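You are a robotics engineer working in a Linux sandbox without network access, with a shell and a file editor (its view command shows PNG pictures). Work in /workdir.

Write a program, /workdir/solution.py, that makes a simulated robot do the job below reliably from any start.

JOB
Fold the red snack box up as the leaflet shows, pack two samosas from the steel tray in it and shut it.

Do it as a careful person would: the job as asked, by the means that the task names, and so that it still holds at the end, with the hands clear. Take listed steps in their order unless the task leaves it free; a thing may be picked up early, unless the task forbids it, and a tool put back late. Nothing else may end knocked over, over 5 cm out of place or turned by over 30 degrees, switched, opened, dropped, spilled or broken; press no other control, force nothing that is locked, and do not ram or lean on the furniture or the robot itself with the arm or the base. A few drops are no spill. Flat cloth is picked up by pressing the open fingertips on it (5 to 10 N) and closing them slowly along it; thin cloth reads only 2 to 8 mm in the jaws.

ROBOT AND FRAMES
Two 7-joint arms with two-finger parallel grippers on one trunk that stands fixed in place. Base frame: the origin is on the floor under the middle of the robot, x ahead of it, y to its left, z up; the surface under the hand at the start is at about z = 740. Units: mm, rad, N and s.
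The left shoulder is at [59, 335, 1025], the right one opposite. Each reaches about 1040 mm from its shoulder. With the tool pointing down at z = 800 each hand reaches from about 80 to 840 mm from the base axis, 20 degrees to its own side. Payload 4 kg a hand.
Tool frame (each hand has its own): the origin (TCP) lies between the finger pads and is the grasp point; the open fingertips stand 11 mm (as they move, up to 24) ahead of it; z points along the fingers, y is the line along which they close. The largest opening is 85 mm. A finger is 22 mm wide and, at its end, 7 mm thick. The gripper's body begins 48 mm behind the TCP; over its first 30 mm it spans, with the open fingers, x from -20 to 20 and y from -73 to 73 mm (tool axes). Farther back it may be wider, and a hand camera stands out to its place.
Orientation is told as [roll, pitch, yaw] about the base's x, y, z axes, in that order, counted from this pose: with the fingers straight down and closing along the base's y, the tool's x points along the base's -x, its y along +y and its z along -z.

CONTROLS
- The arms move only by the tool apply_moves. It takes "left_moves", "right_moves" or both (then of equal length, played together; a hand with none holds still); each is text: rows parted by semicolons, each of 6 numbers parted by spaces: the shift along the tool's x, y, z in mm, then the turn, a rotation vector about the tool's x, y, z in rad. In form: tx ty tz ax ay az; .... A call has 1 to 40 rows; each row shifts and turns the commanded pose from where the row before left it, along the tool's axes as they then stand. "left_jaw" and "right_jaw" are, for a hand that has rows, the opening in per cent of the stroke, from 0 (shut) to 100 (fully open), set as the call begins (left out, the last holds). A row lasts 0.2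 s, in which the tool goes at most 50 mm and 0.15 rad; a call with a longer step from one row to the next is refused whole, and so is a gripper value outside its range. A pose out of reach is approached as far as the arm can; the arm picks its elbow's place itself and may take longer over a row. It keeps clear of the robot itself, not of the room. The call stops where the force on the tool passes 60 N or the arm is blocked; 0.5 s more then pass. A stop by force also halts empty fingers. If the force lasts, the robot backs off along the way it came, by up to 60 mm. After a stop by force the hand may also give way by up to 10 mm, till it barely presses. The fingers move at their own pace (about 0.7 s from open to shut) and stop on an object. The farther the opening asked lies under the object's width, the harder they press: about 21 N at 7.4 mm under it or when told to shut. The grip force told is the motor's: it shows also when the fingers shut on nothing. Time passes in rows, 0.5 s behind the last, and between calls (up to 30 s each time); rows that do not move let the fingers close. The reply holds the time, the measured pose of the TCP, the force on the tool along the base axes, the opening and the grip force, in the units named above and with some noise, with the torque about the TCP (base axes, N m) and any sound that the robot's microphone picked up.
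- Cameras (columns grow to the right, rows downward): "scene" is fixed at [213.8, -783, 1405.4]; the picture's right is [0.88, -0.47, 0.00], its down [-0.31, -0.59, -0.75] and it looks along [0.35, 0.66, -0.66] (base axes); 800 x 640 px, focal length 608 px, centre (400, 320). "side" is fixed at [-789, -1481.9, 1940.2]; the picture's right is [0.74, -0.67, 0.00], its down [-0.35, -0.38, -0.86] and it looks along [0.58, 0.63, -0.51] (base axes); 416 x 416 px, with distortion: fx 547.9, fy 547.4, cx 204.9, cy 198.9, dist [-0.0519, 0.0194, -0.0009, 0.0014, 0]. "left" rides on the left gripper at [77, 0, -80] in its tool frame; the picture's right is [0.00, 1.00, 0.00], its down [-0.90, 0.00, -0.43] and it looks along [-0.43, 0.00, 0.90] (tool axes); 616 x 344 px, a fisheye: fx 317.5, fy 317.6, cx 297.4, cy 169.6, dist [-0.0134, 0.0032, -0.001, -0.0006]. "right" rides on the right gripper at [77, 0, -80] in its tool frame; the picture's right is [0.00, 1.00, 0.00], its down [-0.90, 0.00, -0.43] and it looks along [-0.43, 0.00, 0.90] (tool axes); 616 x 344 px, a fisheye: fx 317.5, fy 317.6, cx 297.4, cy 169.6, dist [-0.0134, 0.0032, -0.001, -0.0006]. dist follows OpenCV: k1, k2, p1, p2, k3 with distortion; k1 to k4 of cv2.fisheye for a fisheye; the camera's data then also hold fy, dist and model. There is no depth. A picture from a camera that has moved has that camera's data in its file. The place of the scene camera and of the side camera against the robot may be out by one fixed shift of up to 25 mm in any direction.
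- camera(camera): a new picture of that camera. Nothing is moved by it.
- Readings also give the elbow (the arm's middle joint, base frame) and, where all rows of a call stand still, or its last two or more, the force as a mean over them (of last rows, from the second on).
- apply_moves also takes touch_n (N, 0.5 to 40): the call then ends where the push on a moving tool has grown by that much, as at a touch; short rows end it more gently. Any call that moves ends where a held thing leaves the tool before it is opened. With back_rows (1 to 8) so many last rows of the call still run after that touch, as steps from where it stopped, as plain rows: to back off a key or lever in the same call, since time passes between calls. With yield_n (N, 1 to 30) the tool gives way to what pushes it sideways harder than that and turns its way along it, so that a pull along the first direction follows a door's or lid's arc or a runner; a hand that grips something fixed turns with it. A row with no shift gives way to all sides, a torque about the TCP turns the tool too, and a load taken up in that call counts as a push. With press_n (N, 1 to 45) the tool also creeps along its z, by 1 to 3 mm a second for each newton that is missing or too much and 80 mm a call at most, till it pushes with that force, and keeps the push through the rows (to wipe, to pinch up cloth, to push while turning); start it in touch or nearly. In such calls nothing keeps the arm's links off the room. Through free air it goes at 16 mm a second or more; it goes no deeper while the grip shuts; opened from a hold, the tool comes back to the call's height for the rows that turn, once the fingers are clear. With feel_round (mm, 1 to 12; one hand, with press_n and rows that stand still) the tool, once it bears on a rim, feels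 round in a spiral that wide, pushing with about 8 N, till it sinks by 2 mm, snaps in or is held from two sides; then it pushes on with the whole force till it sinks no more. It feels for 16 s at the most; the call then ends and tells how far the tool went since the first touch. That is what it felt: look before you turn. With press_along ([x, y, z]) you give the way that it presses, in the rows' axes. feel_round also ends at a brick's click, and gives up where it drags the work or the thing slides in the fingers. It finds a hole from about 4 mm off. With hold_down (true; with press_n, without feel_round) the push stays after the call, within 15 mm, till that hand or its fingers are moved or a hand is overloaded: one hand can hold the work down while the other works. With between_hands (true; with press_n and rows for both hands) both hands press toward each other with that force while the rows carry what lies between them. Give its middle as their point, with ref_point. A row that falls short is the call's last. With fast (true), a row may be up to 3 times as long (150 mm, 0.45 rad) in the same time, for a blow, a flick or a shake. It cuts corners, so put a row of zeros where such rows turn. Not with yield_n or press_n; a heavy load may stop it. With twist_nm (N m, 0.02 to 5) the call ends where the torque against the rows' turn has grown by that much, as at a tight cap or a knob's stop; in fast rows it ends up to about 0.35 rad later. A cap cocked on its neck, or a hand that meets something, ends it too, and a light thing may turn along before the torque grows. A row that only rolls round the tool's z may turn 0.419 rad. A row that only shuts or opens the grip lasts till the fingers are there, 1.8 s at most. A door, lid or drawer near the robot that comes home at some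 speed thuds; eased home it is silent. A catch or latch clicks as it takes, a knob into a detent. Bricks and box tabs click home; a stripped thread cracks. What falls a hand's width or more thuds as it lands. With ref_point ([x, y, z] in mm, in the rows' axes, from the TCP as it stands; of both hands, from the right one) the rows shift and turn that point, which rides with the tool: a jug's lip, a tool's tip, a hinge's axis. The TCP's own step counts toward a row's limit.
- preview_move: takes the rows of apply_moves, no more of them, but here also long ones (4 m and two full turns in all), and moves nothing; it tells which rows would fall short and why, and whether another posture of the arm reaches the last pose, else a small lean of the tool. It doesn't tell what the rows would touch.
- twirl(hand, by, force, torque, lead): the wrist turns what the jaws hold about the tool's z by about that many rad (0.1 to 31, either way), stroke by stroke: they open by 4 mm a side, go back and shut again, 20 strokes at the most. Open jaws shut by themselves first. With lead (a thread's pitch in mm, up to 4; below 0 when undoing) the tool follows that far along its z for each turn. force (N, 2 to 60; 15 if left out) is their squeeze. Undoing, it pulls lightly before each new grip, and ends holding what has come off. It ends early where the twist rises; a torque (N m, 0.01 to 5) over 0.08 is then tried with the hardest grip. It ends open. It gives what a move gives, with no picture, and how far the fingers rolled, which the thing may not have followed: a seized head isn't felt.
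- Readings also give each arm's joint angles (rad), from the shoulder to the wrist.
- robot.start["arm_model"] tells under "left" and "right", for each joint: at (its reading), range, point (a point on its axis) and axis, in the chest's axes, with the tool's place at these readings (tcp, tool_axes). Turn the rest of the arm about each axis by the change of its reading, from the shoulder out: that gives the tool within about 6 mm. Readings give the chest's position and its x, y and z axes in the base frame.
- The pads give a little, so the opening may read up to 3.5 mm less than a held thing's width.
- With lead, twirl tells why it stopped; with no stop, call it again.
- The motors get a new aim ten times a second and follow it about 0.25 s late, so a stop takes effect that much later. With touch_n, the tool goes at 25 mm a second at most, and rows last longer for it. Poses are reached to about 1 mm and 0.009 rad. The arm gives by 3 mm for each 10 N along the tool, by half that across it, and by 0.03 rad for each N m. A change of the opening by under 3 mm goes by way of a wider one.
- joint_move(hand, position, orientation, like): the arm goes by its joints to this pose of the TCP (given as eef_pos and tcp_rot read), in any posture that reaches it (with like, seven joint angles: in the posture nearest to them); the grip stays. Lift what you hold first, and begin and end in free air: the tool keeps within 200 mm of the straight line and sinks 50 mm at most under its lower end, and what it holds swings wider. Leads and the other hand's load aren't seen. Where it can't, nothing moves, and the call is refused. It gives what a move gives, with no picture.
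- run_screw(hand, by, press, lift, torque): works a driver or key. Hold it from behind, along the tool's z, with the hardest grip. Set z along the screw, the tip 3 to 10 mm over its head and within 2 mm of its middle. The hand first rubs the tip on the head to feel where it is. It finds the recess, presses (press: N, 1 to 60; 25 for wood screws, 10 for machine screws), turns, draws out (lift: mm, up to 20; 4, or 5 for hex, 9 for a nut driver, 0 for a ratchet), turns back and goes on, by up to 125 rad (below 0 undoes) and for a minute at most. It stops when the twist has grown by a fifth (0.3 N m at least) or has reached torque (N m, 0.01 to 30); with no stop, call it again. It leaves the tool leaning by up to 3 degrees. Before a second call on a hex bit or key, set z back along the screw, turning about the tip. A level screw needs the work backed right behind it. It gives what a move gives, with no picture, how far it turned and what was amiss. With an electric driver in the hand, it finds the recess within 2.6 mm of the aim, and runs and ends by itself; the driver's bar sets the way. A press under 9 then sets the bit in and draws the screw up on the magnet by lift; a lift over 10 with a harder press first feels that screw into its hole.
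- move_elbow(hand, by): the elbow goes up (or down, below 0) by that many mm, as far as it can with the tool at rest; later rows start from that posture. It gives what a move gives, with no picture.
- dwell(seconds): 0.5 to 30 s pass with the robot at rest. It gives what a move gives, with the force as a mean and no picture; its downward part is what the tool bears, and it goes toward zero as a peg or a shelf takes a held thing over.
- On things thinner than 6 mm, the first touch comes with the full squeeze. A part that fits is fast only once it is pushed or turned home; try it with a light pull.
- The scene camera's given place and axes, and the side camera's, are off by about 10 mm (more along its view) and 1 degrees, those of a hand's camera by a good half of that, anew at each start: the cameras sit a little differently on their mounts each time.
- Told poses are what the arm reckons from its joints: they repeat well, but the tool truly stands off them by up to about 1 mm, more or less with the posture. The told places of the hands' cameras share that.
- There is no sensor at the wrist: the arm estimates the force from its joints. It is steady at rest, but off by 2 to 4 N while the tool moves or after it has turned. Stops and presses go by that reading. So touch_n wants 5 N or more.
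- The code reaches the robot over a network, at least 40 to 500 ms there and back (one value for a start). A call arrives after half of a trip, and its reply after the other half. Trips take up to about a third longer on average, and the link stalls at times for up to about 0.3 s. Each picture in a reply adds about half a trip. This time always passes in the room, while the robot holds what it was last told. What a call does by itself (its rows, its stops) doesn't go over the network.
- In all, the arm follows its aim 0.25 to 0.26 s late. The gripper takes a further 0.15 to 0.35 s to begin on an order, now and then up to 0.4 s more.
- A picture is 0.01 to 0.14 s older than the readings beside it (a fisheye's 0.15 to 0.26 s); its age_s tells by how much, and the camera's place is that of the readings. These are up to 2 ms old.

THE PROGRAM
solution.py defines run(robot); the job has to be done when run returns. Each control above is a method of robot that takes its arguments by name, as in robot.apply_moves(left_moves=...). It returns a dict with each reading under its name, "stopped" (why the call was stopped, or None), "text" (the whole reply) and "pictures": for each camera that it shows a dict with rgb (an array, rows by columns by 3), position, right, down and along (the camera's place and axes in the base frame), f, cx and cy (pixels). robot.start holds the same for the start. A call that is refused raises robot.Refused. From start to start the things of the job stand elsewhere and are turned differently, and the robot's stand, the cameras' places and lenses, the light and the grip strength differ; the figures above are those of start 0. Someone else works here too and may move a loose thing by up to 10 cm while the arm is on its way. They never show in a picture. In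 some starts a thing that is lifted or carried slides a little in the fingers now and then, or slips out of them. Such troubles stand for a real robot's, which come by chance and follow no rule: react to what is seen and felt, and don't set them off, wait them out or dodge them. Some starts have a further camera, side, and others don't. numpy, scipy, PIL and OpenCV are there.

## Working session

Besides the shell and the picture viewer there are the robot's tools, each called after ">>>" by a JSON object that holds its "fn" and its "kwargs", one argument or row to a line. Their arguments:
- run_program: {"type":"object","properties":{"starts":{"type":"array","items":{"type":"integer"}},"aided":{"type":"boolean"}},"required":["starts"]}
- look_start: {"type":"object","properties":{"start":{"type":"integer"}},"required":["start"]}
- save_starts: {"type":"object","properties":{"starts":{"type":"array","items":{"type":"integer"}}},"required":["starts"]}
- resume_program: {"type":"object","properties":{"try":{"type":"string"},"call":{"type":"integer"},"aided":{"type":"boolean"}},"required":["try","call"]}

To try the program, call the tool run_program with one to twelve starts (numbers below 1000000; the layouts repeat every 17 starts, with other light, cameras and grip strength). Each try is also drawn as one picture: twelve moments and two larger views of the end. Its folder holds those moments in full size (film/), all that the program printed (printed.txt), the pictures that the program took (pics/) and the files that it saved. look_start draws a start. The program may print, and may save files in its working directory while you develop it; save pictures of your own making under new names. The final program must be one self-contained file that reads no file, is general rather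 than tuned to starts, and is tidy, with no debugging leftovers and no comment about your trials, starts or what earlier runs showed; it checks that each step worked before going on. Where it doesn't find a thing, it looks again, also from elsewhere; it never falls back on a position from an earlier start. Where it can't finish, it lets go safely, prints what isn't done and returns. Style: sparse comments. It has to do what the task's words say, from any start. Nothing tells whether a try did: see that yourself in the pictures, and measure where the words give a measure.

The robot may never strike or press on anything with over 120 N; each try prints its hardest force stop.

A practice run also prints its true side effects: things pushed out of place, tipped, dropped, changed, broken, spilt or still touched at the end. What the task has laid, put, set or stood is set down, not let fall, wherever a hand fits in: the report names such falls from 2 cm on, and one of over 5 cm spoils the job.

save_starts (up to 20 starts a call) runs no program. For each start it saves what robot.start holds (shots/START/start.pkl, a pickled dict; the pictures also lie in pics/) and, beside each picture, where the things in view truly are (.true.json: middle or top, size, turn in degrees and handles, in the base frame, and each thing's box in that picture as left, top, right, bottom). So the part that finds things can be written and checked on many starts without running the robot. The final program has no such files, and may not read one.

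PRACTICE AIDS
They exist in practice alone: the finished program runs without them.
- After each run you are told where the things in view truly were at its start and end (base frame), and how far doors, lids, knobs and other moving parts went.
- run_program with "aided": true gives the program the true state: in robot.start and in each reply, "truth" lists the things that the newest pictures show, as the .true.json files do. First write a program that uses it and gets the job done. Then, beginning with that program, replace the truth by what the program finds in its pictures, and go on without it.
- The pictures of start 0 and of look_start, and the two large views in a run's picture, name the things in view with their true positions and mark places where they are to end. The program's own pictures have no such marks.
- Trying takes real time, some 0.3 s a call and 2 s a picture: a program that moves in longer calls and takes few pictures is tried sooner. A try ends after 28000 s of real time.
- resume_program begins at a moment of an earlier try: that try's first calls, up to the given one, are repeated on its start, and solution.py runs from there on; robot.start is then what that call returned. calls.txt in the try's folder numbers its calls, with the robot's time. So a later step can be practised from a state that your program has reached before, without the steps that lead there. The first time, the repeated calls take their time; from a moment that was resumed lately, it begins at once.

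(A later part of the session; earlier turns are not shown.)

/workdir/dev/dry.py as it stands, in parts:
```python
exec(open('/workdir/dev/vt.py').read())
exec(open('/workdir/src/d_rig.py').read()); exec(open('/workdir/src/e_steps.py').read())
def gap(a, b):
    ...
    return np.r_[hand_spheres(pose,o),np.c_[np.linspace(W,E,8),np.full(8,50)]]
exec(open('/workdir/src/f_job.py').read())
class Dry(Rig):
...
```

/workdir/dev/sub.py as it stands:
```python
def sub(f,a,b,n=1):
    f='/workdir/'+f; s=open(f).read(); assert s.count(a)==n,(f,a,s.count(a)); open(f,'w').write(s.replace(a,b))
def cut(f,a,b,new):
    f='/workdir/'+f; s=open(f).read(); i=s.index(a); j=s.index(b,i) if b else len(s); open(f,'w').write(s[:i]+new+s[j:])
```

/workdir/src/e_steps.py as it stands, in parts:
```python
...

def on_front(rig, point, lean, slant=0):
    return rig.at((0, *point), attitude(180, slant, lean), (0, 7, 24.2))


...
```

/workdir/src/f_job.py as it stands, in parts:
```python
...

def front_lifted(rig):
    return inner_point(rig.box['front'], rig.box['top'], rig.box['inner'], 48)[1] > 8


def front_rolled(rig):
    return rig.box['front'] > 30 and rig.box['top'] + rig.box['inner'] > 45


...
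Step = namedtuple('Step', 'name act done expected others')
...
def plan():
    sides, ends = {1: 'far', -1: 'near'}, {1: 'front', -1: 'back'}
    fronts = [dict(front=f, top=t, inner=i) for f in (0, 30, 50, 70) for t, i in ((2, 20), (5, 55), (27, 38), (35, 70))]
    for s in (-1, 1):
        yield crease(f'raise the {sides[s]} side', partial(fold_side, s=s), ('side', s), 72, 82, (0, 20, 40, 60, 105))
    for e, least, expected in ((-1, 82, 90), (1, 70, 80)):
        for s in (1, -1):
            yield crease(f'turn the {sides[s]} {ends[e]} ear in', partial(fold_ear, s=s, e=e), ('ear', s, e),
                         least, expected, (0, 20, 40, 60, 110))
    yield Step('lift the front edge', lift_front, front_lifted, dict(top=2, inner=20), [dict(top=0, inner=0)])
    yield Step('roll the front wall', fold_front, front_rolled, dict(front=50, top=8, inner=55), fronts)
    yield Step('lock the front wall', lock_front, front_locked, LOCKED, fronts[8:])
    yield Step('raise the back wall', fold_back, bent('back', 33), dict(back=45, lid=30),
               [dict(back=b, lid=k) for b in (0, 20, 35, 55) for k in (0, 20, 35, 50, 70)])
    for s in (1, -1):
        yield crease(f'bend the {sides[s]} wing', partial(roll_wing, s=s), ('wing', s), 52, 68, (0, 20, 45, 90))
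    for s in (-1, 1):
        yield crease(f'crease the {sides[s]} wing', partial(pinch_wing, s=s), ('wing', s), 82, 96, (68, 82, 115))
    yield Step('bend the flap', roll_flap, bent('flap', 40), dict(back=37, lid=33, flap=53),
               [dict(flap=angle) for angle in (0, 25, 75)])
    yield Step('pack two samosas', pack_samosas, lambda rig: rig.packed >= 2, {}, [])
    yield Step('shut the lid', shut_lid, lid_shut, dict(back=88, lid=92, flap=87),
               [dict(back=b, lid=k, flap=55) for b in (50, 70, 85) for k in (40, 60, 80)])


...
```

```bash
cd /workdir && cat src/c_vision.py && cat dev/debug.py
```

```text
# ---------------------------------------------------------------- seeing

SHOULDER = {LEFT: np.array([60.0, 330, 1025]), RIGHT: np.array([60.0, -330, 1025])}
UPPER_ARM, FOREARM, WRIST = 421.0, 314.4, 309.5


def tool_pose(reading, hand):
    R = Rotation.from_euler('xyz', reading[hand + '_tcp_rot']).as_matrix() @ DOWN
    return np.array(reading[hand + '_eef_pos'], float), R


def tip_length(opening):
    return float(np.interp(opening, (15, 30, 45, 60, 75, 85), (24.2, 23.4, 21.7, 18.9, 14.7, 11)))


def hand_spheres(pose, opening, whole=True):
    """The hand as rows of x, y, z, radius; without whole, only the fingers."""
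    half, tip = opening / 2, tip_length(opening)
    balls = [(0, s * y, z, r) for s in (1, -1) for y, z, r in (
        (half + 3, tip - 8, 12), (half + 3, tip - 22, 12), (half + 5, tip - 36, 14),
        (0.7 * half + 18, tip - 54, 20), (0.3 * half + 40, -62, 22))]
    if whole:
        balls += [(0, 0, z, 44) for z in range(-85, -330, -45)]
        balls += [(80, 0, -95, 32), (-42, 0, -113, 28), (50, 22, -180, 28), (50, -22, -180, 28)]
    balls = np.array(balls, float)
    return np.c_[pose[0] + balls[:, :3] @ pose[1].T, balls[:, 3]]


def robot_spheres(reading, camera):
    """What of the robot may stand in the way of that camera."""
    parts = []
    for hand in HANDS:
        p, R = pose = tool_pose(reading, hand)
        parts.append(hand_spheres(pose, reading[hand + '_opening'], hand != camera))
        if hand != camera:
            elbow = reading[hand + '_elbow']
            links = np.r_[np.linspace(p - WRIST * R[:, 2], elbow, 8), np.linspace(elbow, SHOULDER[hand], 9)]
            parts.append(np.c_[links, np.full(len(links), 55)])
    return np.vstack(parts)


def balanced(rgb):
    """Logarithms of red, green and blue, with the camera's colour cast taken out."""
    colour = np.log(cv2.GaussianBlur(rgb.astype(np.float32), (0, 0), 0.7) + 8)
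    bright = colour[colour.min(-1) > 4.4]
    warmth = bright[:, 0] - bright[:, 2]
    counts, bins = np.histogram(warmth, 25, (-0.24, 0.26))
    grey = bright[np.abs(warmth - bins[counts.argmax()] - 0.01) < 0.03]
    return cv2.split(colour - np.median(grey, 0) if len(grey) else colour)


class View:
    """One picture. A mount is the camera's true shift and turn in its own axes."""

    def __init__(self, camera, picture, reading):
        self.camera, self.picture = camera, picture
        self.told = np.array([picture[k] for k in ('right', 'down', 'along')], float).T
        self.pixel = 1 / picture['f']
        self.spheres = robot_spheres(reading, camera)
        r, g, b = balanced(picture['rgb'])
        self.warmth, self.redness, self.yellowness = r - b, r - g, g - b
        self.maps = {GREY: np.clip(1 - self.warmth / 0.5, 0, 1.5),
                     RED: np.clip((self.redness - 0.22) / 0.7, 0, 1.2)}
        self.mount(np.zeros(6))

    def mount(self, mount):
        self.eye = np.array(self.picture['position'], float) + self.told @ mount[:3]
        self.axes = self.told @ Rotation.from_rotvec(mount[3:] * DEG).as_matrix()
        return self

    def project(self, points):
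        c = self.picture
        x, y, z = np.moveaxis((points - self.eye) @ self.axes, -1, 0)
        if c.get('model') == 'fisheye':
            r = np.hypot(x, y) + 1e-9
            t = np.arctan2(r, z)
            scale = t * np.polyval(np.r_[c['dist'][3::-1], 1], t * t) / r
            a, b = x * scale, y * scale
            ahead = t < 1.05
        else:
            a, b = x / np.maximum(z, 1), y / np.maximum(z, 1)
            ahead = (z > 1) & (a * a + b * b < 1.5)
            if 'dist' in c:
                k1, k2, p1, p2, k3 = c['dist']
                r2 = a * a + b * b
                scale = np.polyval((k3, k2, k1, 1), r2)
                a, b = (a * scale + 2 * p1 * a * b + p2 * (r2 + 2 * a * a),
                        b * scale + 2 * p2 * a * b + p1 * (r2 + 2 * b * b))
        col, row = c['cx'] + c['f'] * a, c['cy'] + c.get('fy', c['f']) * b
        return np.where(ahead, col, -9).astype(np.float32), row.astype(np.float32)

    def sample(self, image, points):
        """Values of image at a two-dimensional array of points; nan outside the picture."""
        return cv2.remap(image, *self.project(points), cv2.INTER_LINEAR, borderValue=np.nan)

    def hidden(self, points):
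        rays, centres = points - self.eye, self.spheres[:, :3] - self.eye
        along = normed(rays) @ centres.T
        inside = dot(centres, centres) - along ** 2 < (self.spheres[:, 3] + 3) ** 2
        return (inside & (along > 0) & (along < np.linalg.norm(rays, axis=-1)[..., None] + 10)).any(-1)

    def match(self, box):
        """How well the picture's colours bear out the box, counted over a fan of rays."""
        a, b = np.meshgrid(np.arange(-54, 54, 0.8) * DEG, np.arange(-31, 31, 0.8) * DEG)
        off_axis = np.hypot(a, b)
        shrink = np.sinc(off_axis / np.pi)
        points = self.eye + 400 * np.stack([a * shrink, b * shrink, np.cos(off_axis)], -1) @ self.axes.T
        grey, red = (self.sample(self.maps[tone], points) for tone in (GREY, RED))
        shown = np.isfinite(grey) & ~self.hidden(points)
        colour = box.cast(self.eye, points[shown])[0]
        return (np.where(red[shown] > 0.5, 1, -1)[colour == RED].sum()
                + np.where(grey[shown] > 0.5, 0.5, -1)[colour == GREY].sum())

    def edges(self, box, span):
        """Expected border points and how many pixels off each is found; nan where it is not."""
        points, across, owner, colour = box.outline(self.eye, self.pixel)
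        steps = np.arange(-span - 3, span + 4)
        lines = points[:, None] + steps[:, None] * across[:, None]
        profile = np.zeros(lines.shape[:2], np.float32)
        for tone in (GREY, RED):
            if (colour == tone).any():
                profile[colour == tone] = self.sample(self.maps[tone], lines[colour == tone])
        keep = np.isfinite(profile[:, span:span + 7]).all(1) & ~self.hidden(points)
        points, across, owner, p = points[keep], across[keep], owner[keep], profile[keep]
        inside = (p[:, :-6] + p[:, 1:-5] + p[:, 2:-4]) / 3
        outside = (p[:, 4:-2] + p[:, 5:-1] + p[:, 6:]) / 3
        drop = np.nan_to_num(np.where(inside > 0.5, inside - outside, 0))
        best = np.argmax(np.minimum(drop, 0.6) + 0.3 * drop - 0.2 * (steps[3:-3] / span) ** 2, 1)
        rows = np.arange(len(p))[:, None]
        window = best[:, None] + np.arange(7)
        fall = np.maximum(-np.diff(np.nan_to_num(p[rows, window]), axis=1), 0) ** 2
        offset = steps[best + 3] + fall @ np.arange(-2.5, 3) / (fall.sum(1) + 1e-9)
        found = drop[rows[:, 0], best] > 0.3
        found &= ~self.hidden(points + offset[:, None] * across)
        return points, across, owner, np.where(found, offset, np.nan)


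class Fit:
    """Moves the box model, and with calibrate the camera mounts, onto the borders seen."""

    def __init__(self, views, box, spread, mounts, calibrate=False, spans=(20, 12, 8, 5, 4, 4)):
        cameras = sorted({v.camera for v in views}) if calibrate else []
        self.mounts = dict(mounts)
        start = np.r_[box.values, np.ravel([mounts[c] for c in cameras])]
        prior = 1 / np.r_[spread, (6, 6, 15, 0.7, 0.7, 0.7) * len(cameras)] ** 2
        x, n = start.copy(), len(STATE)
        for span in spans:
            J, error, weight, owners = self.measure(views, Box(x[:n]), span, cameras)
            found = np.isfinite(error)
            J, e, step = J[found], error[found], np.zeros(len(x))
            for scale in np.geomspace(span / 2, max(span / 8, 0.8), 4):
                w = weight[found] / (1 + ((e - J @ step) / scale) ** 2) ** 2
                H = J.T @ (J * w[:, None]) + np.diag(prior)
                step = np.linalg.solve(H, J.T @ (w * e) + prior * (start - x))
            x += step
            for k, c in enumerate(cameras):
                self.mounts[c] = x[n + 6 * k:n + 6 * k + 6]
        self.box = Box(x[:n])
        self.sigma = dict(zip(STATE, np.sqrt(np.diag(np.linalg.inv(H)))))
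        agree = np.zeros(len(error), bool)
        agree[found] = np.abs(e - J @ step) < 2
        self.expected = np.bincount(owners, minlength=len(NAMES))
        self.agreeing = np.bincount(owners, agree, minlength=len(NAMES))

    def measure(self, views, box, span, cameras):
        creases = [(R @ PANELS[k].axis, t + R @ PANELS[k].point) for k, (R, t) in box.frames.items()]
        axes, pivots = np.array(creases).transpose(1, 0, 2)
        axes[0], pivots[0] = (0, 0, 1), box.origin
        parts = []
        for view in views:
            points, across, owner, offset = view.mount(self.mounts[view.camera]).edges(box, span)
            grad = across / dot(across, across)[:, None]
            turns = dot(np.cross(points[:, None] - pivots, grad[:, None]), axes) * DEG * CARRIES.T[owner]
            own = -np.c_[grad @ view.axes, np.cross(points - view.eye, grad) @ view.axes * DEG]
            J = np.hstack([grad[:, :2], turns] + [own * (c == view.camera) for c in cameras])
            parts.append((J, offset, np.full(len(J), 0.25), owner))
        return [np.concatenate(part) for part in zip(*parts)]

    def support(self, *names):
        """Share of the expected border that was seen, and how many points that is."""
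        pick = [NAMES.index(name) for name in names] or slice(None)
        agreeing = self.agreeing[pick].sum()
        return agreeing / max(self.expected[pick].sum(), 1), agreeing

    def score(self):
        return self.agreeing.sum() - 0.5 * self.expected.sum()


def table_grid(centre, half, cell):
    x, y = np.meshgrid(*[np.arange(c - r, c + r + 1, cell) for c, r in zip(centre, half)])
    return np.stack([x, y, np.full(x.shape, TABLE + CARD)], -1)


def search_box(views, box, half, turns, cell=6):
    """The best few places of the box, as it is folded, within half of where it is thought to be."""
    reach = np.array((420, 420))
    area = table_grid(box.origin[:2], reach + half, cell)
    patch = table_grid(box.origin[:2], reach, cell)
    kernel = np.ones((7, 7), np.uint8)
    images = []
    for view in views:
        shown = ~view.hidden(area)
        grey, red = (np.minimum(view.sample(view.maps[tone], area), 1) for tone in (GREY, RED))
        wood = 1 - np.maximum(grey, red)
        images.append([np.nan_to_num(m - 0.5) * shown.astype(np.float32) for m in (wood, grey, red)])
    places = []
    for turn in turns:
        turned, total = box.changed({'turn': turn}), 0
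        for view, maps in zip(views, images):
            colour, owner = (a.reshape(patch.shape[:2]) for a in turned.cast(view.eye, patch.reshape(-1, 3)))
            body = (owner >= 0).astype(np.uint8)
            masks = (2.0 * (cv2.dilate(body, kernel) - body), colour == GREY, colour == RED)
            total += sum(cv2.matchTemplate(m, k.astype(np.float32), cv2.TM_CCORR) for m, k in zip(maps, masks))
        row, col = np.unravel_index(total.argmax(), total.shape)
        x, y = box.origin[:2] - half + cell * np.array((col, row))
        places.append((total.max(), turned.changed({'x': x, 'y': y})))
    return [place for _, place in sorted(places, key=lambda p: -p[0])[:3]]


def bare_wood(view):
    return ((view.warmth > 0.25) & (view.redness < 0.42) & (view.yellowness > 0.12)
            & (view.yellowness < 0.52)).astype(np.float32)


SAMOSA = 19.5


def find_samosas(view, centre, half, cell):
    """Yellow triangles as (middle, direction of one tip), the clearest first."""
    wood = bare_wood(view) > 0
    wood = np.median(view.yellowness[wood]) if wood.mean() > 0.05 else 0.27
    area = table_grid(centre, (half, half), cell)
    image = np.minimum(*[view.sample(view.yellowness, area + (0, 0, h)) for h in (2, 19)]) - wood
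    image = np.where(np.isnan(image) | view.hidden(area), 0, np.clip(image, -0.15, 0.25)).astype(np.float32)
    spots = table_grid((0, 0), np.full(2, cell * np.ceil(48 / cell)), cell)[..., :2]
    scores = []
    for angle in range(0, 120, 5):
        sides = spots @ np.array([-unit(angle + k) for k in (0, 120, 240)]).T - SAMOSA
        out = sides.max(-1)
        near = np.linalg.norm(spots, axis=-1) < 34
        masks = [near & (out < -1), near & (out < 0) & (out > -4)]
        masks += [near & (sides[..., k] == out) & (out > 0) & (out < 5) for k in range(3)]
        body, rim, *around = [cv2.filter2D(image, -1, np.float32(m / m.sum())) for m in masks]
        clear = (body > 0.05) & (rim - np.max(around, 0) > 0.04)
        scores.append(np.where(clear, rim - np.mean(around, 0), 0))
    scores, found = np.array(scores), []
    while scores.max() > 0.07:
        k, row, col = np.unravel_index(scores.argmax(), scores.shape)
        found.append((area[row, col, :2], 5 * k))
        scores[:, np.linalg.norm(area - area[row, col], axis=-1) < 40] = 0
    return found




# ================= dev only
import pickle as _pk, base64 as _b64, traceback as _tb
np.set_printoptions(precision=1, suppress=True, linewidth=200)
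_TN={'left side':('side',1),'right side':('side',-1),'left front ear':('ear',1,1),'right front ear':('ear',-1,1),'left back ear':('ear',1,-1),'right back ear':('ear',-1,-1),'front wall':'front','wall top':'top','inner wall':'inner','back wall':'back','lid':'lid','left lid wing':('wing',1),'right lid wing':('wing',-1),'lid flap':'flap'}
_SH=dict(zip(_TN.values(),'Sf Sn Eff Efn Ebf Ebn F T I B Lid Wf Wn Tk'.split()))
_GEO={'back wall':(0,-91.6),'front wall':(0,91.6),'left side':(96.5,0),'right side':(-96.5,0)}
class _G: n=0; truth={}; other=[]; views=[]; log=None; looks=0; rig=None; pose=None
def _out(*a):
    _G.log.write(' '.join(map(str,a))+'\n'); _G.log.flush()
def _take(r):
    if 'truth' not in r: return
    T={t['name'][14:]:t for t in r['truth'] if t['name'].startswith('red snack')}
    _G.other=[t for t in r['truth'] if not t['name'].startswith('red snack')]
    for k,t in T.items():
        if k in _TN: _G.truth[_TN[k]]=t['now']
    if '' in T:
        A=np.array([(0,0)]+[_GEO[k] for k in _GEO if k in T],float); P=np.array([T['']['centre'][:2]]+[T[k]['pivot'][:2] for k in _GEO if k in T],float)
        a=A-A.mean(0);p=P-P.mean(0)
        th=np.arctan2((a[:,0]*p[:,1]-a[:,1]*p[:,0]).sum(),(a*p).sum())/DEG if len(A)>2 else T['']['yaw']%360-180
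        _G.pose=np.r_[P.mean(0)-rz(th)[:2,:2]@A.mean(0),th]; _G.tilt=T['']['tilt']
class _Proxy:
    def __init__(s,r): s.r=r; s.start=r.start; s.Refused=r.Refused; _take(r.start)
    def __getattr__(s,k):
        def f(**kw):
            _G.n+=1; old=dict(_G.truth); r=getattr(s.r,k)(**kw); _take(r); g=_G.rig
            msg=[l[:160] for l in r['text'].split('\n') if not l.startswith(('t:','left_','right_','chest','left joints','right joints','taken','stops so far')) and 'as much as was asked' not in l]
            if k!='camera' and g.box is not None:
                h=LEFT if 'left_moves' in kw or kw.get('hand')==LEFT else RIGHT if 'right_moves' in kw or kw.get('hand')==RIGHT else _G.hand
                _G.hand=h; p,R=tool_pose(r,h); fr=_tb.extract_stack(); who=[x for x in fr if x.name not in ('f','play','move','shift','jaw','travel','wait','note','<lambda>')][-1]
                ch=' '.join('%s=%.0f'%(_SH[q],v) for q,v in _G.truth.items() if abs(v-old.get(q,0))>0.7)
                d='' if _G.pose is None else 'box%s%s'%(np.r_[g.box.local(np.r_[_G.pose[:2],0])[:2],_G.pose[2]-g.box['turn']],' tilt%s'%_G.tilt if _G.tilt else '')
                _out('  #%d %s:%d %s%s F%s o%.0f'%(_G.n,who.name,who.lineno,h[0],g.box.local(p+R@(0,0,tip_length(r[h+'_opening']))).round(),(np.array(r[h+'_contact_force'])@g.box.axes).round(),r[h+'_opening']),ch,d,*msg,k if k=='joint_move' else '')
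            elif msg: _out('  #%d'%_G.n,*msg)
            return r
        return f
_G.hand=RIGHT
def _report(rig,tag):
    b=rig.box; s='LOOK #%d %s'%(_G.n,tag)
    if _G.pose is not None: s+=' err%s'%(b.values[:3]-_G.pose)
    s+=' '+' '.join('%s=%.0f%s'%(_SH[k],b[k],'(%.0f)'%_G.truth[k] if k in _G.truth and abs(_G.truth[k]-b[k])>2.5 else '') for k in _SH if abs(b[k])>3 or abs(_G.truth.get(k,0))>3)
    if rig.fit: s+=' sup %.2f/%d'%rig.fit.support()
    _out(s)
_view=Rig.view
def _v(s,c):
    v=_view(s,c); _G.views.append((c,v.picture,{k:x for k,x in s.reading.items() if k not in('pictures','truth','arm_model')})); return v
Rig.view=_v
def _dump(rig,**kw):
    _pk.dump(dict(views=_G.views,mounts=rig.mounts,box=rig.box.values,truth=dict(_G.truth),pose=_G.pose,other=_G.other,**kw),open('look%03d.pkl'%_G.n,'wb')); _G.views=[]
_look=Rig.look
def _l(s,expected=None,others=(),views=()):
    before=s.box.values
    try: return _look(s,expected,others,views)
    finally: _dump(s,before=before,expected=expected,others=others); _report(s,'*' if expected else '')
Rig.look=_l
_survey=survey
def survey(rig):
    try: return _survey(rig)
    finally: _dump(rig); _report(rig,'survey %s'%rig.box.values[:3]); _out(rig.mounts)
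_handy=best_push
def best_push(box,c):
    p=_handy(box,c); q=pushed(box,p[None]); _out('PLACE',box.values[:3],p,q[0],c(np.r_[box.values[None,:3],q])); return p
_seen=samosas_seen
def samosas_seen(rig,*a,**k):
    r=_seen(rig,*a,**k); _dump(rig,args=a)
    _out('SAMOSAS #%d'%_G.n,[(p,q) for p,q in r],'true',[(np.array(t['centre'])+np.r_[8.6*unit(t['yaw']-90),0],(t['yaw']+90)%120,t['tilt']) for t in _G.other if t['name']=='samosa']); return r
_retreat=retreat
def retreat(rig):
    _out('RETREAT',_tb.format_exc().strip().split('\n')[-1]); print('retreat at',_G.n); _retreat(rig)
_perform=perform
def perform(rig,e):
    k=[x.name for x in plan()].index(e.name)
    if k<FIRST: return
    if k>LAST: return
    _pk.dump({q:(v.values if q=='box' else v) for q,v in vars(rig).items() if q not in('robot','fit','reading')},open('state%02d.pkl'%k,'wb'))
    _out('STEP %d call %d %s t=%.0f'%(k,_G.n,e.name,rig.reading['t']))
    def wrapped(*a):
        if a[-1]: _out('RETRY',k); print('retry',e.name,a[1:])
        return e.act(*a)
    _perform(rig,e._replace(act=wrapped))
_init=Rig.__init__
def _i(s,robot):
    if 'left_eef_pos' not in robot.start: robot.start=robot.dwell(seconds=0.5)
    _init(s,robot); _G.rig=s
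    if SAVED:
        vars(s).update(_pk.loads(_b64.b64decode(SAVED))); s.box=Box(s.box)
Rig.__init__=_i
_run=run
def run(robot):
    global survey,make_room
    _G.log=open('log.txt','w'); _G.n=CALL; p=_Proxy(robot); _G.rig=type('x',(),dict(box=None))
    if SAVED: survey=make_room=lambda *a:None
    _run(p); _out('END',_G.n,{_SH[k]:v for k,v in _G.truth.items()})
```

```bash
cd /workdir && sed -n '/^def fold_front/,/^def lock_front/p' runs/062_start6/solution.py; sed -n '/^def plan/,/^def retreat/p' runs/062_start6/solution.py; cat dev/sub.py dev/st.sh; ls runs | tail -30; nproc
```

```text
def fold_front(rig, extra):
    """Rubs the front edge up, raises the front wall and rolls its two strips over the ears."""
    def at(point, lean, slant=0):
        return rig.at((0, *point), attitude(180, slant, lean), (0, 7, 24.2))

    rig.hold(RIGHT, (0, -50), -30, 35)
    rig.travel(LEFT, at((203, 100), -3), jaw=0)
    rig.confirm()
    slant = rig.easiest(LEFT, (0, -10, -20, -30), lambda k: [at((200, 12), 25, k), at((54, 50), 0, k)])
    rig.move(LEFT, at((203, 8), -3))
    if inner_point(rig.box['front'], rig.box['top'], rig.box['inner'], 48)[1] < 14:
        rig.move(LEFT, at((203, -1.5), -3), at((187 - extra, -1.5), -3), step=5)
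        rig.move(LEFT, *[at((v - extra, h), -3) for v, h in ((187, 8), (184, 18), (177, 31), (167, 44))], step=5)
        rig.wait(3)
    rig.move(LEFT, at((203, 30), 0), at((200, 12), 25, slant), at((185, 12), 25, slant), step=10)
    path = [inner_point(a, 21, 9, 48) - 15 * unit(65) for a in (10, 20, 30)]
    path += [inner_point(a, 22, 9, 34) for a in range(45, 90, 11)]
    rig.move(LEFT, *[at(point, 25, slant) for point in path], step=5)
    path = []
    for a in range(45, 121, 15):
        top = np.interp(a, (30, 60, 120), (22, 30, 34))
        point = inner_point(89, top, a - top, 34) - (0, np.interp(a, (60, 120), (0, 3)))
        path.append(at(point, np.interp(a, (30, 90), (25, 0)), slant))
    rig.move(LEFT, *path, step=2)
    rig.wait(5)
    rig.move(LEFT, *[at(point, 0, slant) for point in ((52, 60), (65, 90), (100, 115), (160, 125))], step=15)
    rig.home(LEFT)


def lock_front(rig, extra):
def plan():
    sides, ends = {1: 'far', -1: 'near'}, {1: 'front', -1: 'back'}
    fronts = [dict(front=f, top=t, inner=i) for f in (0, 30, 50, 70) for t, i in ((0, 0), (20, 5), (27, 38), (35, 70))]
    for s in (-1, 1):
        yield crease(f'raise the {sides[s]} side', partial(fold_side, s=s), ('side', s), 72, 82, (0, 20, 40, 60, 105))
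    for e, least, expected in ((-1, 82, 90), (1, 70, 80)):
        for s in (1, -1):
            yield crease(f'turn the {sides[s]} {ends[e]} ear in', partial(fold_ear, s=s, e=e), ('ear', s, e),
                         least, expected, (0, 20, 40, 60, 110))
    yield Step('roll the front wall', fold_front, front_rolled, dict(front=50, top=27, inner=38), fronts)
    yield Step('lock the front wall', lock_front, front_locked, LOCKED, fronts[8:])
    yield Step('raise the back wall', fold_back, bent('back', 33), dict(back=45, lid=30),
               [dict(back=b, lid=k) for b in (0, 20, 35, 55) for k in (0, 20, 35, 50, 70)])
    for s in (1, -1):
        yield crease(f'bend the {sides[s]} wing', partial(roll_wing, s=s), ('wing', s), 52, 68, (0, 20, 45, 90))
    for s in (-1, 1):
        yield crease(f'crease the {sides[s]} wing', partial(pinch_wing, s=s), ('wing', s), 82, 96, (68, 82, 115))
    yield Step('bend the flap', roll_flap, bent('flap', 40), dict(back=37, lid=33, flap=53),
               [dict(flap=angle) for angle in (0, 25, 75)])
    yield Step('pack two samosas', pack_samosas, lambda rig: rig.packed >= 2, {}, [])
    yield Step('shut the lid', shut_lid, lid_shut, dict(back=88, lid=92, flap=87),
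               [dict(back=b, lid=k, flap=55) for b in (50, 70, 85) for k in (40, 60, 80)])


def retreat(rig):
def sub(f,a,b,n=1):
    f='/workdir/'+f; s=open(f).read(); assert s.count(a)==n,(f,a,s.count(a)); open(f,'w').write(s.replace(a,b))
def cut(f,a,b,new):
    f='/workdir/'+f; s=open(f).read(); i=s.index(a); j=s.index(b,i) if b else len(s); open(f,'w').write(s[:i]+new+s[j:])
#!/bin/bash
# st.sh RUN STEP [grep]
awk "/STEP $2 /,/STEP $(($2+1)) /" $(ls -d /workdir/runs/$1* | head -1)/log.txt | sed 's/box\[[^]]*\]//; s/the commanded pose.*//; s/approached as far as the arm can//; s/stopped in row//; s/ E[fb][fn]=[0-9]*//g; s/ Sn=[0-9]*//; s/^  #//' | grep -vE ' (home|inspect|look_twice|look|hold|let_go|straighten):' | cut -c1-${3:-120}
058_start13
058_start5
058_start8
058_start9
059_start8
060_start0
060_start11
060_start12
060_start15
060_start16
060_start2
060_start3
060_start4
060_start6
060_start7
060_start8
060_start9
061_start0
061_start15
061_start16
061_start22
061_start30
061_start6
061_start8
061_start9
062_start6
063_start16
063_start30
063_start6
063_start8
2
```

```bash
cd /workdir && cp -r src /tmp/src_063 && python3 - <<'E'
exec(open('dev/sub.py').read())
old=open('runs/062_start6/solution.py').read()
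ff=old[old.index('def fold_front'):old.index('def lock_front')]
cut('src/e_steps.py','def on_front','def lock_front',ff)
cut('src/f_job.py','def front_lifted','def front_rolled','')
sub('src/f_job.py',"    yield Step('lift the front edge', lift_front, front_lifted, dict(top=2, inner=20), [dict(top=0, inner=0)])\n","")
sub('src/f_job.py',"dict(front=50, top=8, inner=55)","dict(front=50, top=27, inner=38)")
sub('src/f_job.py',"((2, 20), (5, 55), (27, 38), (35, 70))","((0, 0), (20, 5), (27, 38), (35, 70))")
E
./mk.py && diff <(sed '/dev only/,$d' solution.py) <(sed '/dev only/,$d' runs/062_start6/solution.py); for r in 061_start6 061_start9 061_start15 061_start8 061_start0 061_start22; do echo == $r; dev/st.sh $r 6 110 | grep -v '^[0-9]* hold'; done
```

```text
869c869
<     rest = np.clip(rig.box['top'] + rig.box['inner'], 50, 85)
---
>     rest = np.clip(rig.box['top'] + rig.box['inner'], 50, 100)
== 061_start6
STEP 6 call 161 roll the front wall t=367
162 fold_front:818 l[  0. 210. 100.] F[-0.  0.  0.] o0   
LOOK #165  err[-1.2 -1.  -0. ] Sf=79(93) sup 0.92/227
166 fold_front:821 l[ -0. 209.   8.] F[-0.  0.  0.] o0   
167 fold_front:823 l[  1. 201.   0.] F[-1. 11.  2.] o0   
168 fold_front:824 l[  1. 178.  46.] F[0. 8. 2.] o0 F=7 T=36 I=13  
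169 fold_front:825 l[  1. 178.  46.] F[0. 8. 2.] o0   
170 fold_front:826 l[  0. 196.  10.] F[-1. 10.  2.] o0 F=-0 T=16 I=1  
171 fold_front:829 l[ 1. 82. 87.] F[1. 3. 2.] o0 Sf=78 F=79 T=36 I=9  
172 fold_front:835 l[ 1. 62. 45.] F[ 1. -1.  6.] o0 Sf=90 F=87 T=92 I=18  
173 fold_front:836 l[ 1. 63. 45.] F[ 2. -1.  6.] o0 T=94 I=17  
174 fold_front:837 l[ -0. 167. 128.] F[-0. -2. -0.] o0 Sf=82 F=50 T=53 I=7  
LOOK #181 * err[-1.7 -0.3  0. ] Sf=82(81) F=50 T=36(53) I=26(7) sup 0.83/328
STEP 7 call 181 lock the front wall t=419
== 061_start9
STEP 6 call 161 roll the front wall t=335
162 fold_front:818 l[ -0. 210. 100.] F[ 1. -1. -1.] o0   
LOOK #165  err[-2.2 -1.3 -0.2] Sf=74 sup 0.69/143
166 fold_front:821 l[ -1. 210.   9.] F[ 0. -3. -1.] o0   
167 fold_front:823 l[  0. 201.  -0.] F[-2. 11.  4.] o0   
168 fold_front:824 l[  0. 178.  45.] F[-0.  5.  0.] o0 F=2 T=39 I=16  
169 fold_front:825 l[  1. 178.  45.] F[-0.  4. -0.] o0 T=40  
170 fold_front:826 l[ -1. 199.  10.] F[-3. 13.  3.] o0 F=-0 T=18 I=3  
171 fold_front:829 l[-1. 81. 86.] F[1. 4. 1.] o0 F=77 T=38 I=12  
172 fold_front:835 l[-0. 60. 53.] F[-2. -5. 16.] o0 F=91 T=35 I=64 Sf=82  
173 fold_front:836 l[-0. 64. 44.] F[-0. -1.  5.] o0 F=90 T=37 I=85 Sf=83  
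174 fold_front:837 l[  0. 167. 127.] F[-0. -2. -1.] o0 F=50 T=20 I=46 Sf=81  
LOOK #181 * err[-1.8 -1.7 -0.2] Sf=81(81)(90) F=49 T=20 I=47 sup 0.80/291
STEP 7 call 181 lock the front wall t=384
== 061_start15
STEP 6 call 148 roll the front wall t=377
149 fold_front:818 l[ -0. 210. 100.] F[-1.  2.  1.] o0   
LOOK #152  err[-1.1 -0.4 -0.3] Sf=73(94) sup 0.88/205
153 fold_front:821 l[  0. 210.   9.] F[1. 1. 0.] o0   
154 fold_front:823 l[  0. 200.  -0.] F[-2. 10.  7.] o0   
155 fold_front:824 l[  0. 178.  45.] F[-0.  7.  5.] o0 F=5 T=35 I=16  
156 fold_front:825 l[  0. 177.  45.] F[-0.  6.  5.] o0 T=36  
157 fold_front:826 l[ -0. 198.  10.] F[-3. 12.  4.] o0 F=-0 T=17 I=4  
158 fold_front:829 l[ 0. 80. 86.] F[3. 2. 3.] o0 F=78 T=36 I=12  
159 fold_front:835 l[-0. 59. 54.] F[-1. -2. 21.] o0 Sf=83 F=92 T=48 I=44  
160 fold_front:836 l[ 0. 60. 50.] F[-0. -1. 16.] o0 Sf=86 F=91 I=54  
161 fold_front:837 l[ -0. 167. 127.] F[-0.  0.  2.] o0 Sf=81 F=52 T=25 I=28  
LOOK #168 * err[-0.8 -0.2 -0.3] Sf=81(81)(82)(94) F=52 T=22(25) I=30 sup 0.84/304
STEP 7 call 168 lock the front wall t=434
== 061_start8
STEP 6 call 161 roll the front wall t=405
162 fold_front:818 l[  0. 210. 101.] F[-1.  2.  0.] o0   
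LOOK #165  err[-0.5 -0.1  0.1] Sf=80(90) sup 0.87/171
166 fold_front:821 l[ -0. 209.   8.] F[-1.  2.  1.] o0   
167 fold_front:823 l[  1. 200.  -0.] F[-2. 13.  8.] o0   
168 fold_front:824 l[  1. 178.  45.] F[-1. 10.  5.] o0 F=2 T=36 I=18  
169 fold_front:825 l[  1. 177.  45.] F[-1.  9.  4.] o0 F=1 T=38  
170 fold_front:826 l[ -0. 197.  11.] F[-2. 13.  3.] o0 F=-0 T=20 I=8  
171 fold_front:829 l[-1. 80. 85.] F[-1.  4.  3.] o0 Sf=78 F=81 T=33 I=13  
172 fold_front:835 l[-1. 61. 53.] F[-5.  3. 20.] o0 Sf=81 F=91 T=25 I=77  
173 fold_front:836 l[-0. 63. 44.] F[-3.  0.  8.] o0 Sf=84 T=34 I=91  
174 fold_front:837 l[ -1. 166. 125.] F[-1.  2. -0.] o0 Sf=82 F=51 T=19 I=51  
LOOK #181 * err[-0.5  0.9  0. ] Sf=82(81)(82) F=51 T=31(19) I=36(51) sup 0.81/281
STEP 7 call 181 lock the front wall t=462
== 061_start0
STEP 6 call 161 roll the front wall t=376
162 fold_front:818 l[  0. 210. 100.] F[ 0. -1.  1.] o0   
LOOK #165  err[ 1.1 -0.9  0.5] Sf=78(93) sup 0.85/210
166 fold_front:821 l[ -1. 210.   9.] F[ 0. -1.  1.] o0   
167 fold_front:823 l[  0. 201.   0.] F[ 0. 11.  6.] o0   
168 fold_front:824 l[ -0. 178.  45.] F[2. 7. 4.] o0 I=14 T=37 F=5  
169 fold_front:825 l[ -0. 177.  45.] F[1. 6. 3.] o0 T=38  
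170 fold_front:826 l[ -1. 196.   9.] F[-0.  9.  2.] o0 I=0 T=16 F=-0  
171 fold_front:829 l[-0. 81. 86.] F[1. 1. 2.] o0 I=9 Sf=77 T=39 F=77  
172 fold_front:835 l[ 0. 60. 54.] F[-2. -1. 22.] o0 I=50 Sf=82 T=41 F=92  
173 fold_front:836 l[-0. 61. 51.] F[-1. -2. 17.] o0 I=59 Sf=84 T=43 F=91  
174 fold_front:837 l[ -1. 167. 127.] F[ 1. -2.  0.] o0 I=31 Sf=81 T=25 F=52  
LOOK #181 * err[0.8 0.  0.5] Sf=81(82)(93) F=52 T=28(25) I=25(31) sup 0.83/312
STEP 7 call 181 lock the front wall t=430
== 061_start22
STEP 6 call 161 roll the front wall t=344
162 fold_front:818 l[  0. 209. 100.] F[ 1. -0.  3.] o0   
LOOK #165  err[ 0.2 -2.1  0.6] Sf=77(89) sup 0.88/189
166 fold_front:821 l[ -1. 210.   8.] F[ 1. -1.  3.] o0   
167 fold_front:823 l[  0. 201.  -0.] F[-3.  8.  7.] o0   
168 fold_front:824 l[  0. 179.  45.] F[-1.  6.  5.] o0 I=17 T=36 F=2  
169 fold_front:825 l[  0. 178.  45.] F[-0.  4.  5.] o0 T=38 F=2  
170 fold_front:826 l[ -1. 199.   9.] F[-3. 12.  4.] o0 I=5 T=16 F=-0  
171 fold_front:829 l[-0. 81. 86.] F[-3.  1.  5.] o0 I=15 T=42 F=73  
172 fold_front:835 l[-0. 63. 47.] F[-1. -2. 12.] o0 Sf=84 I=73 F=89  
173 fold_front:836 l[-0. 64. 43.] F[-1. -1.  8.] o0 I=81 T=42  
174 fold_front:837 l[ -1. 167. 126.] F[-0. -1.  2.] o0 Sf=81 I=45 T=22 F=50  
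LOOK #181 * err[-0.3 -1.8  0.4] Sf=82(81)(89)(90) F=49 T=31(22) I=34(45) sup 0.81/298
STEP 7 call 181 lock the front wall t=394
```

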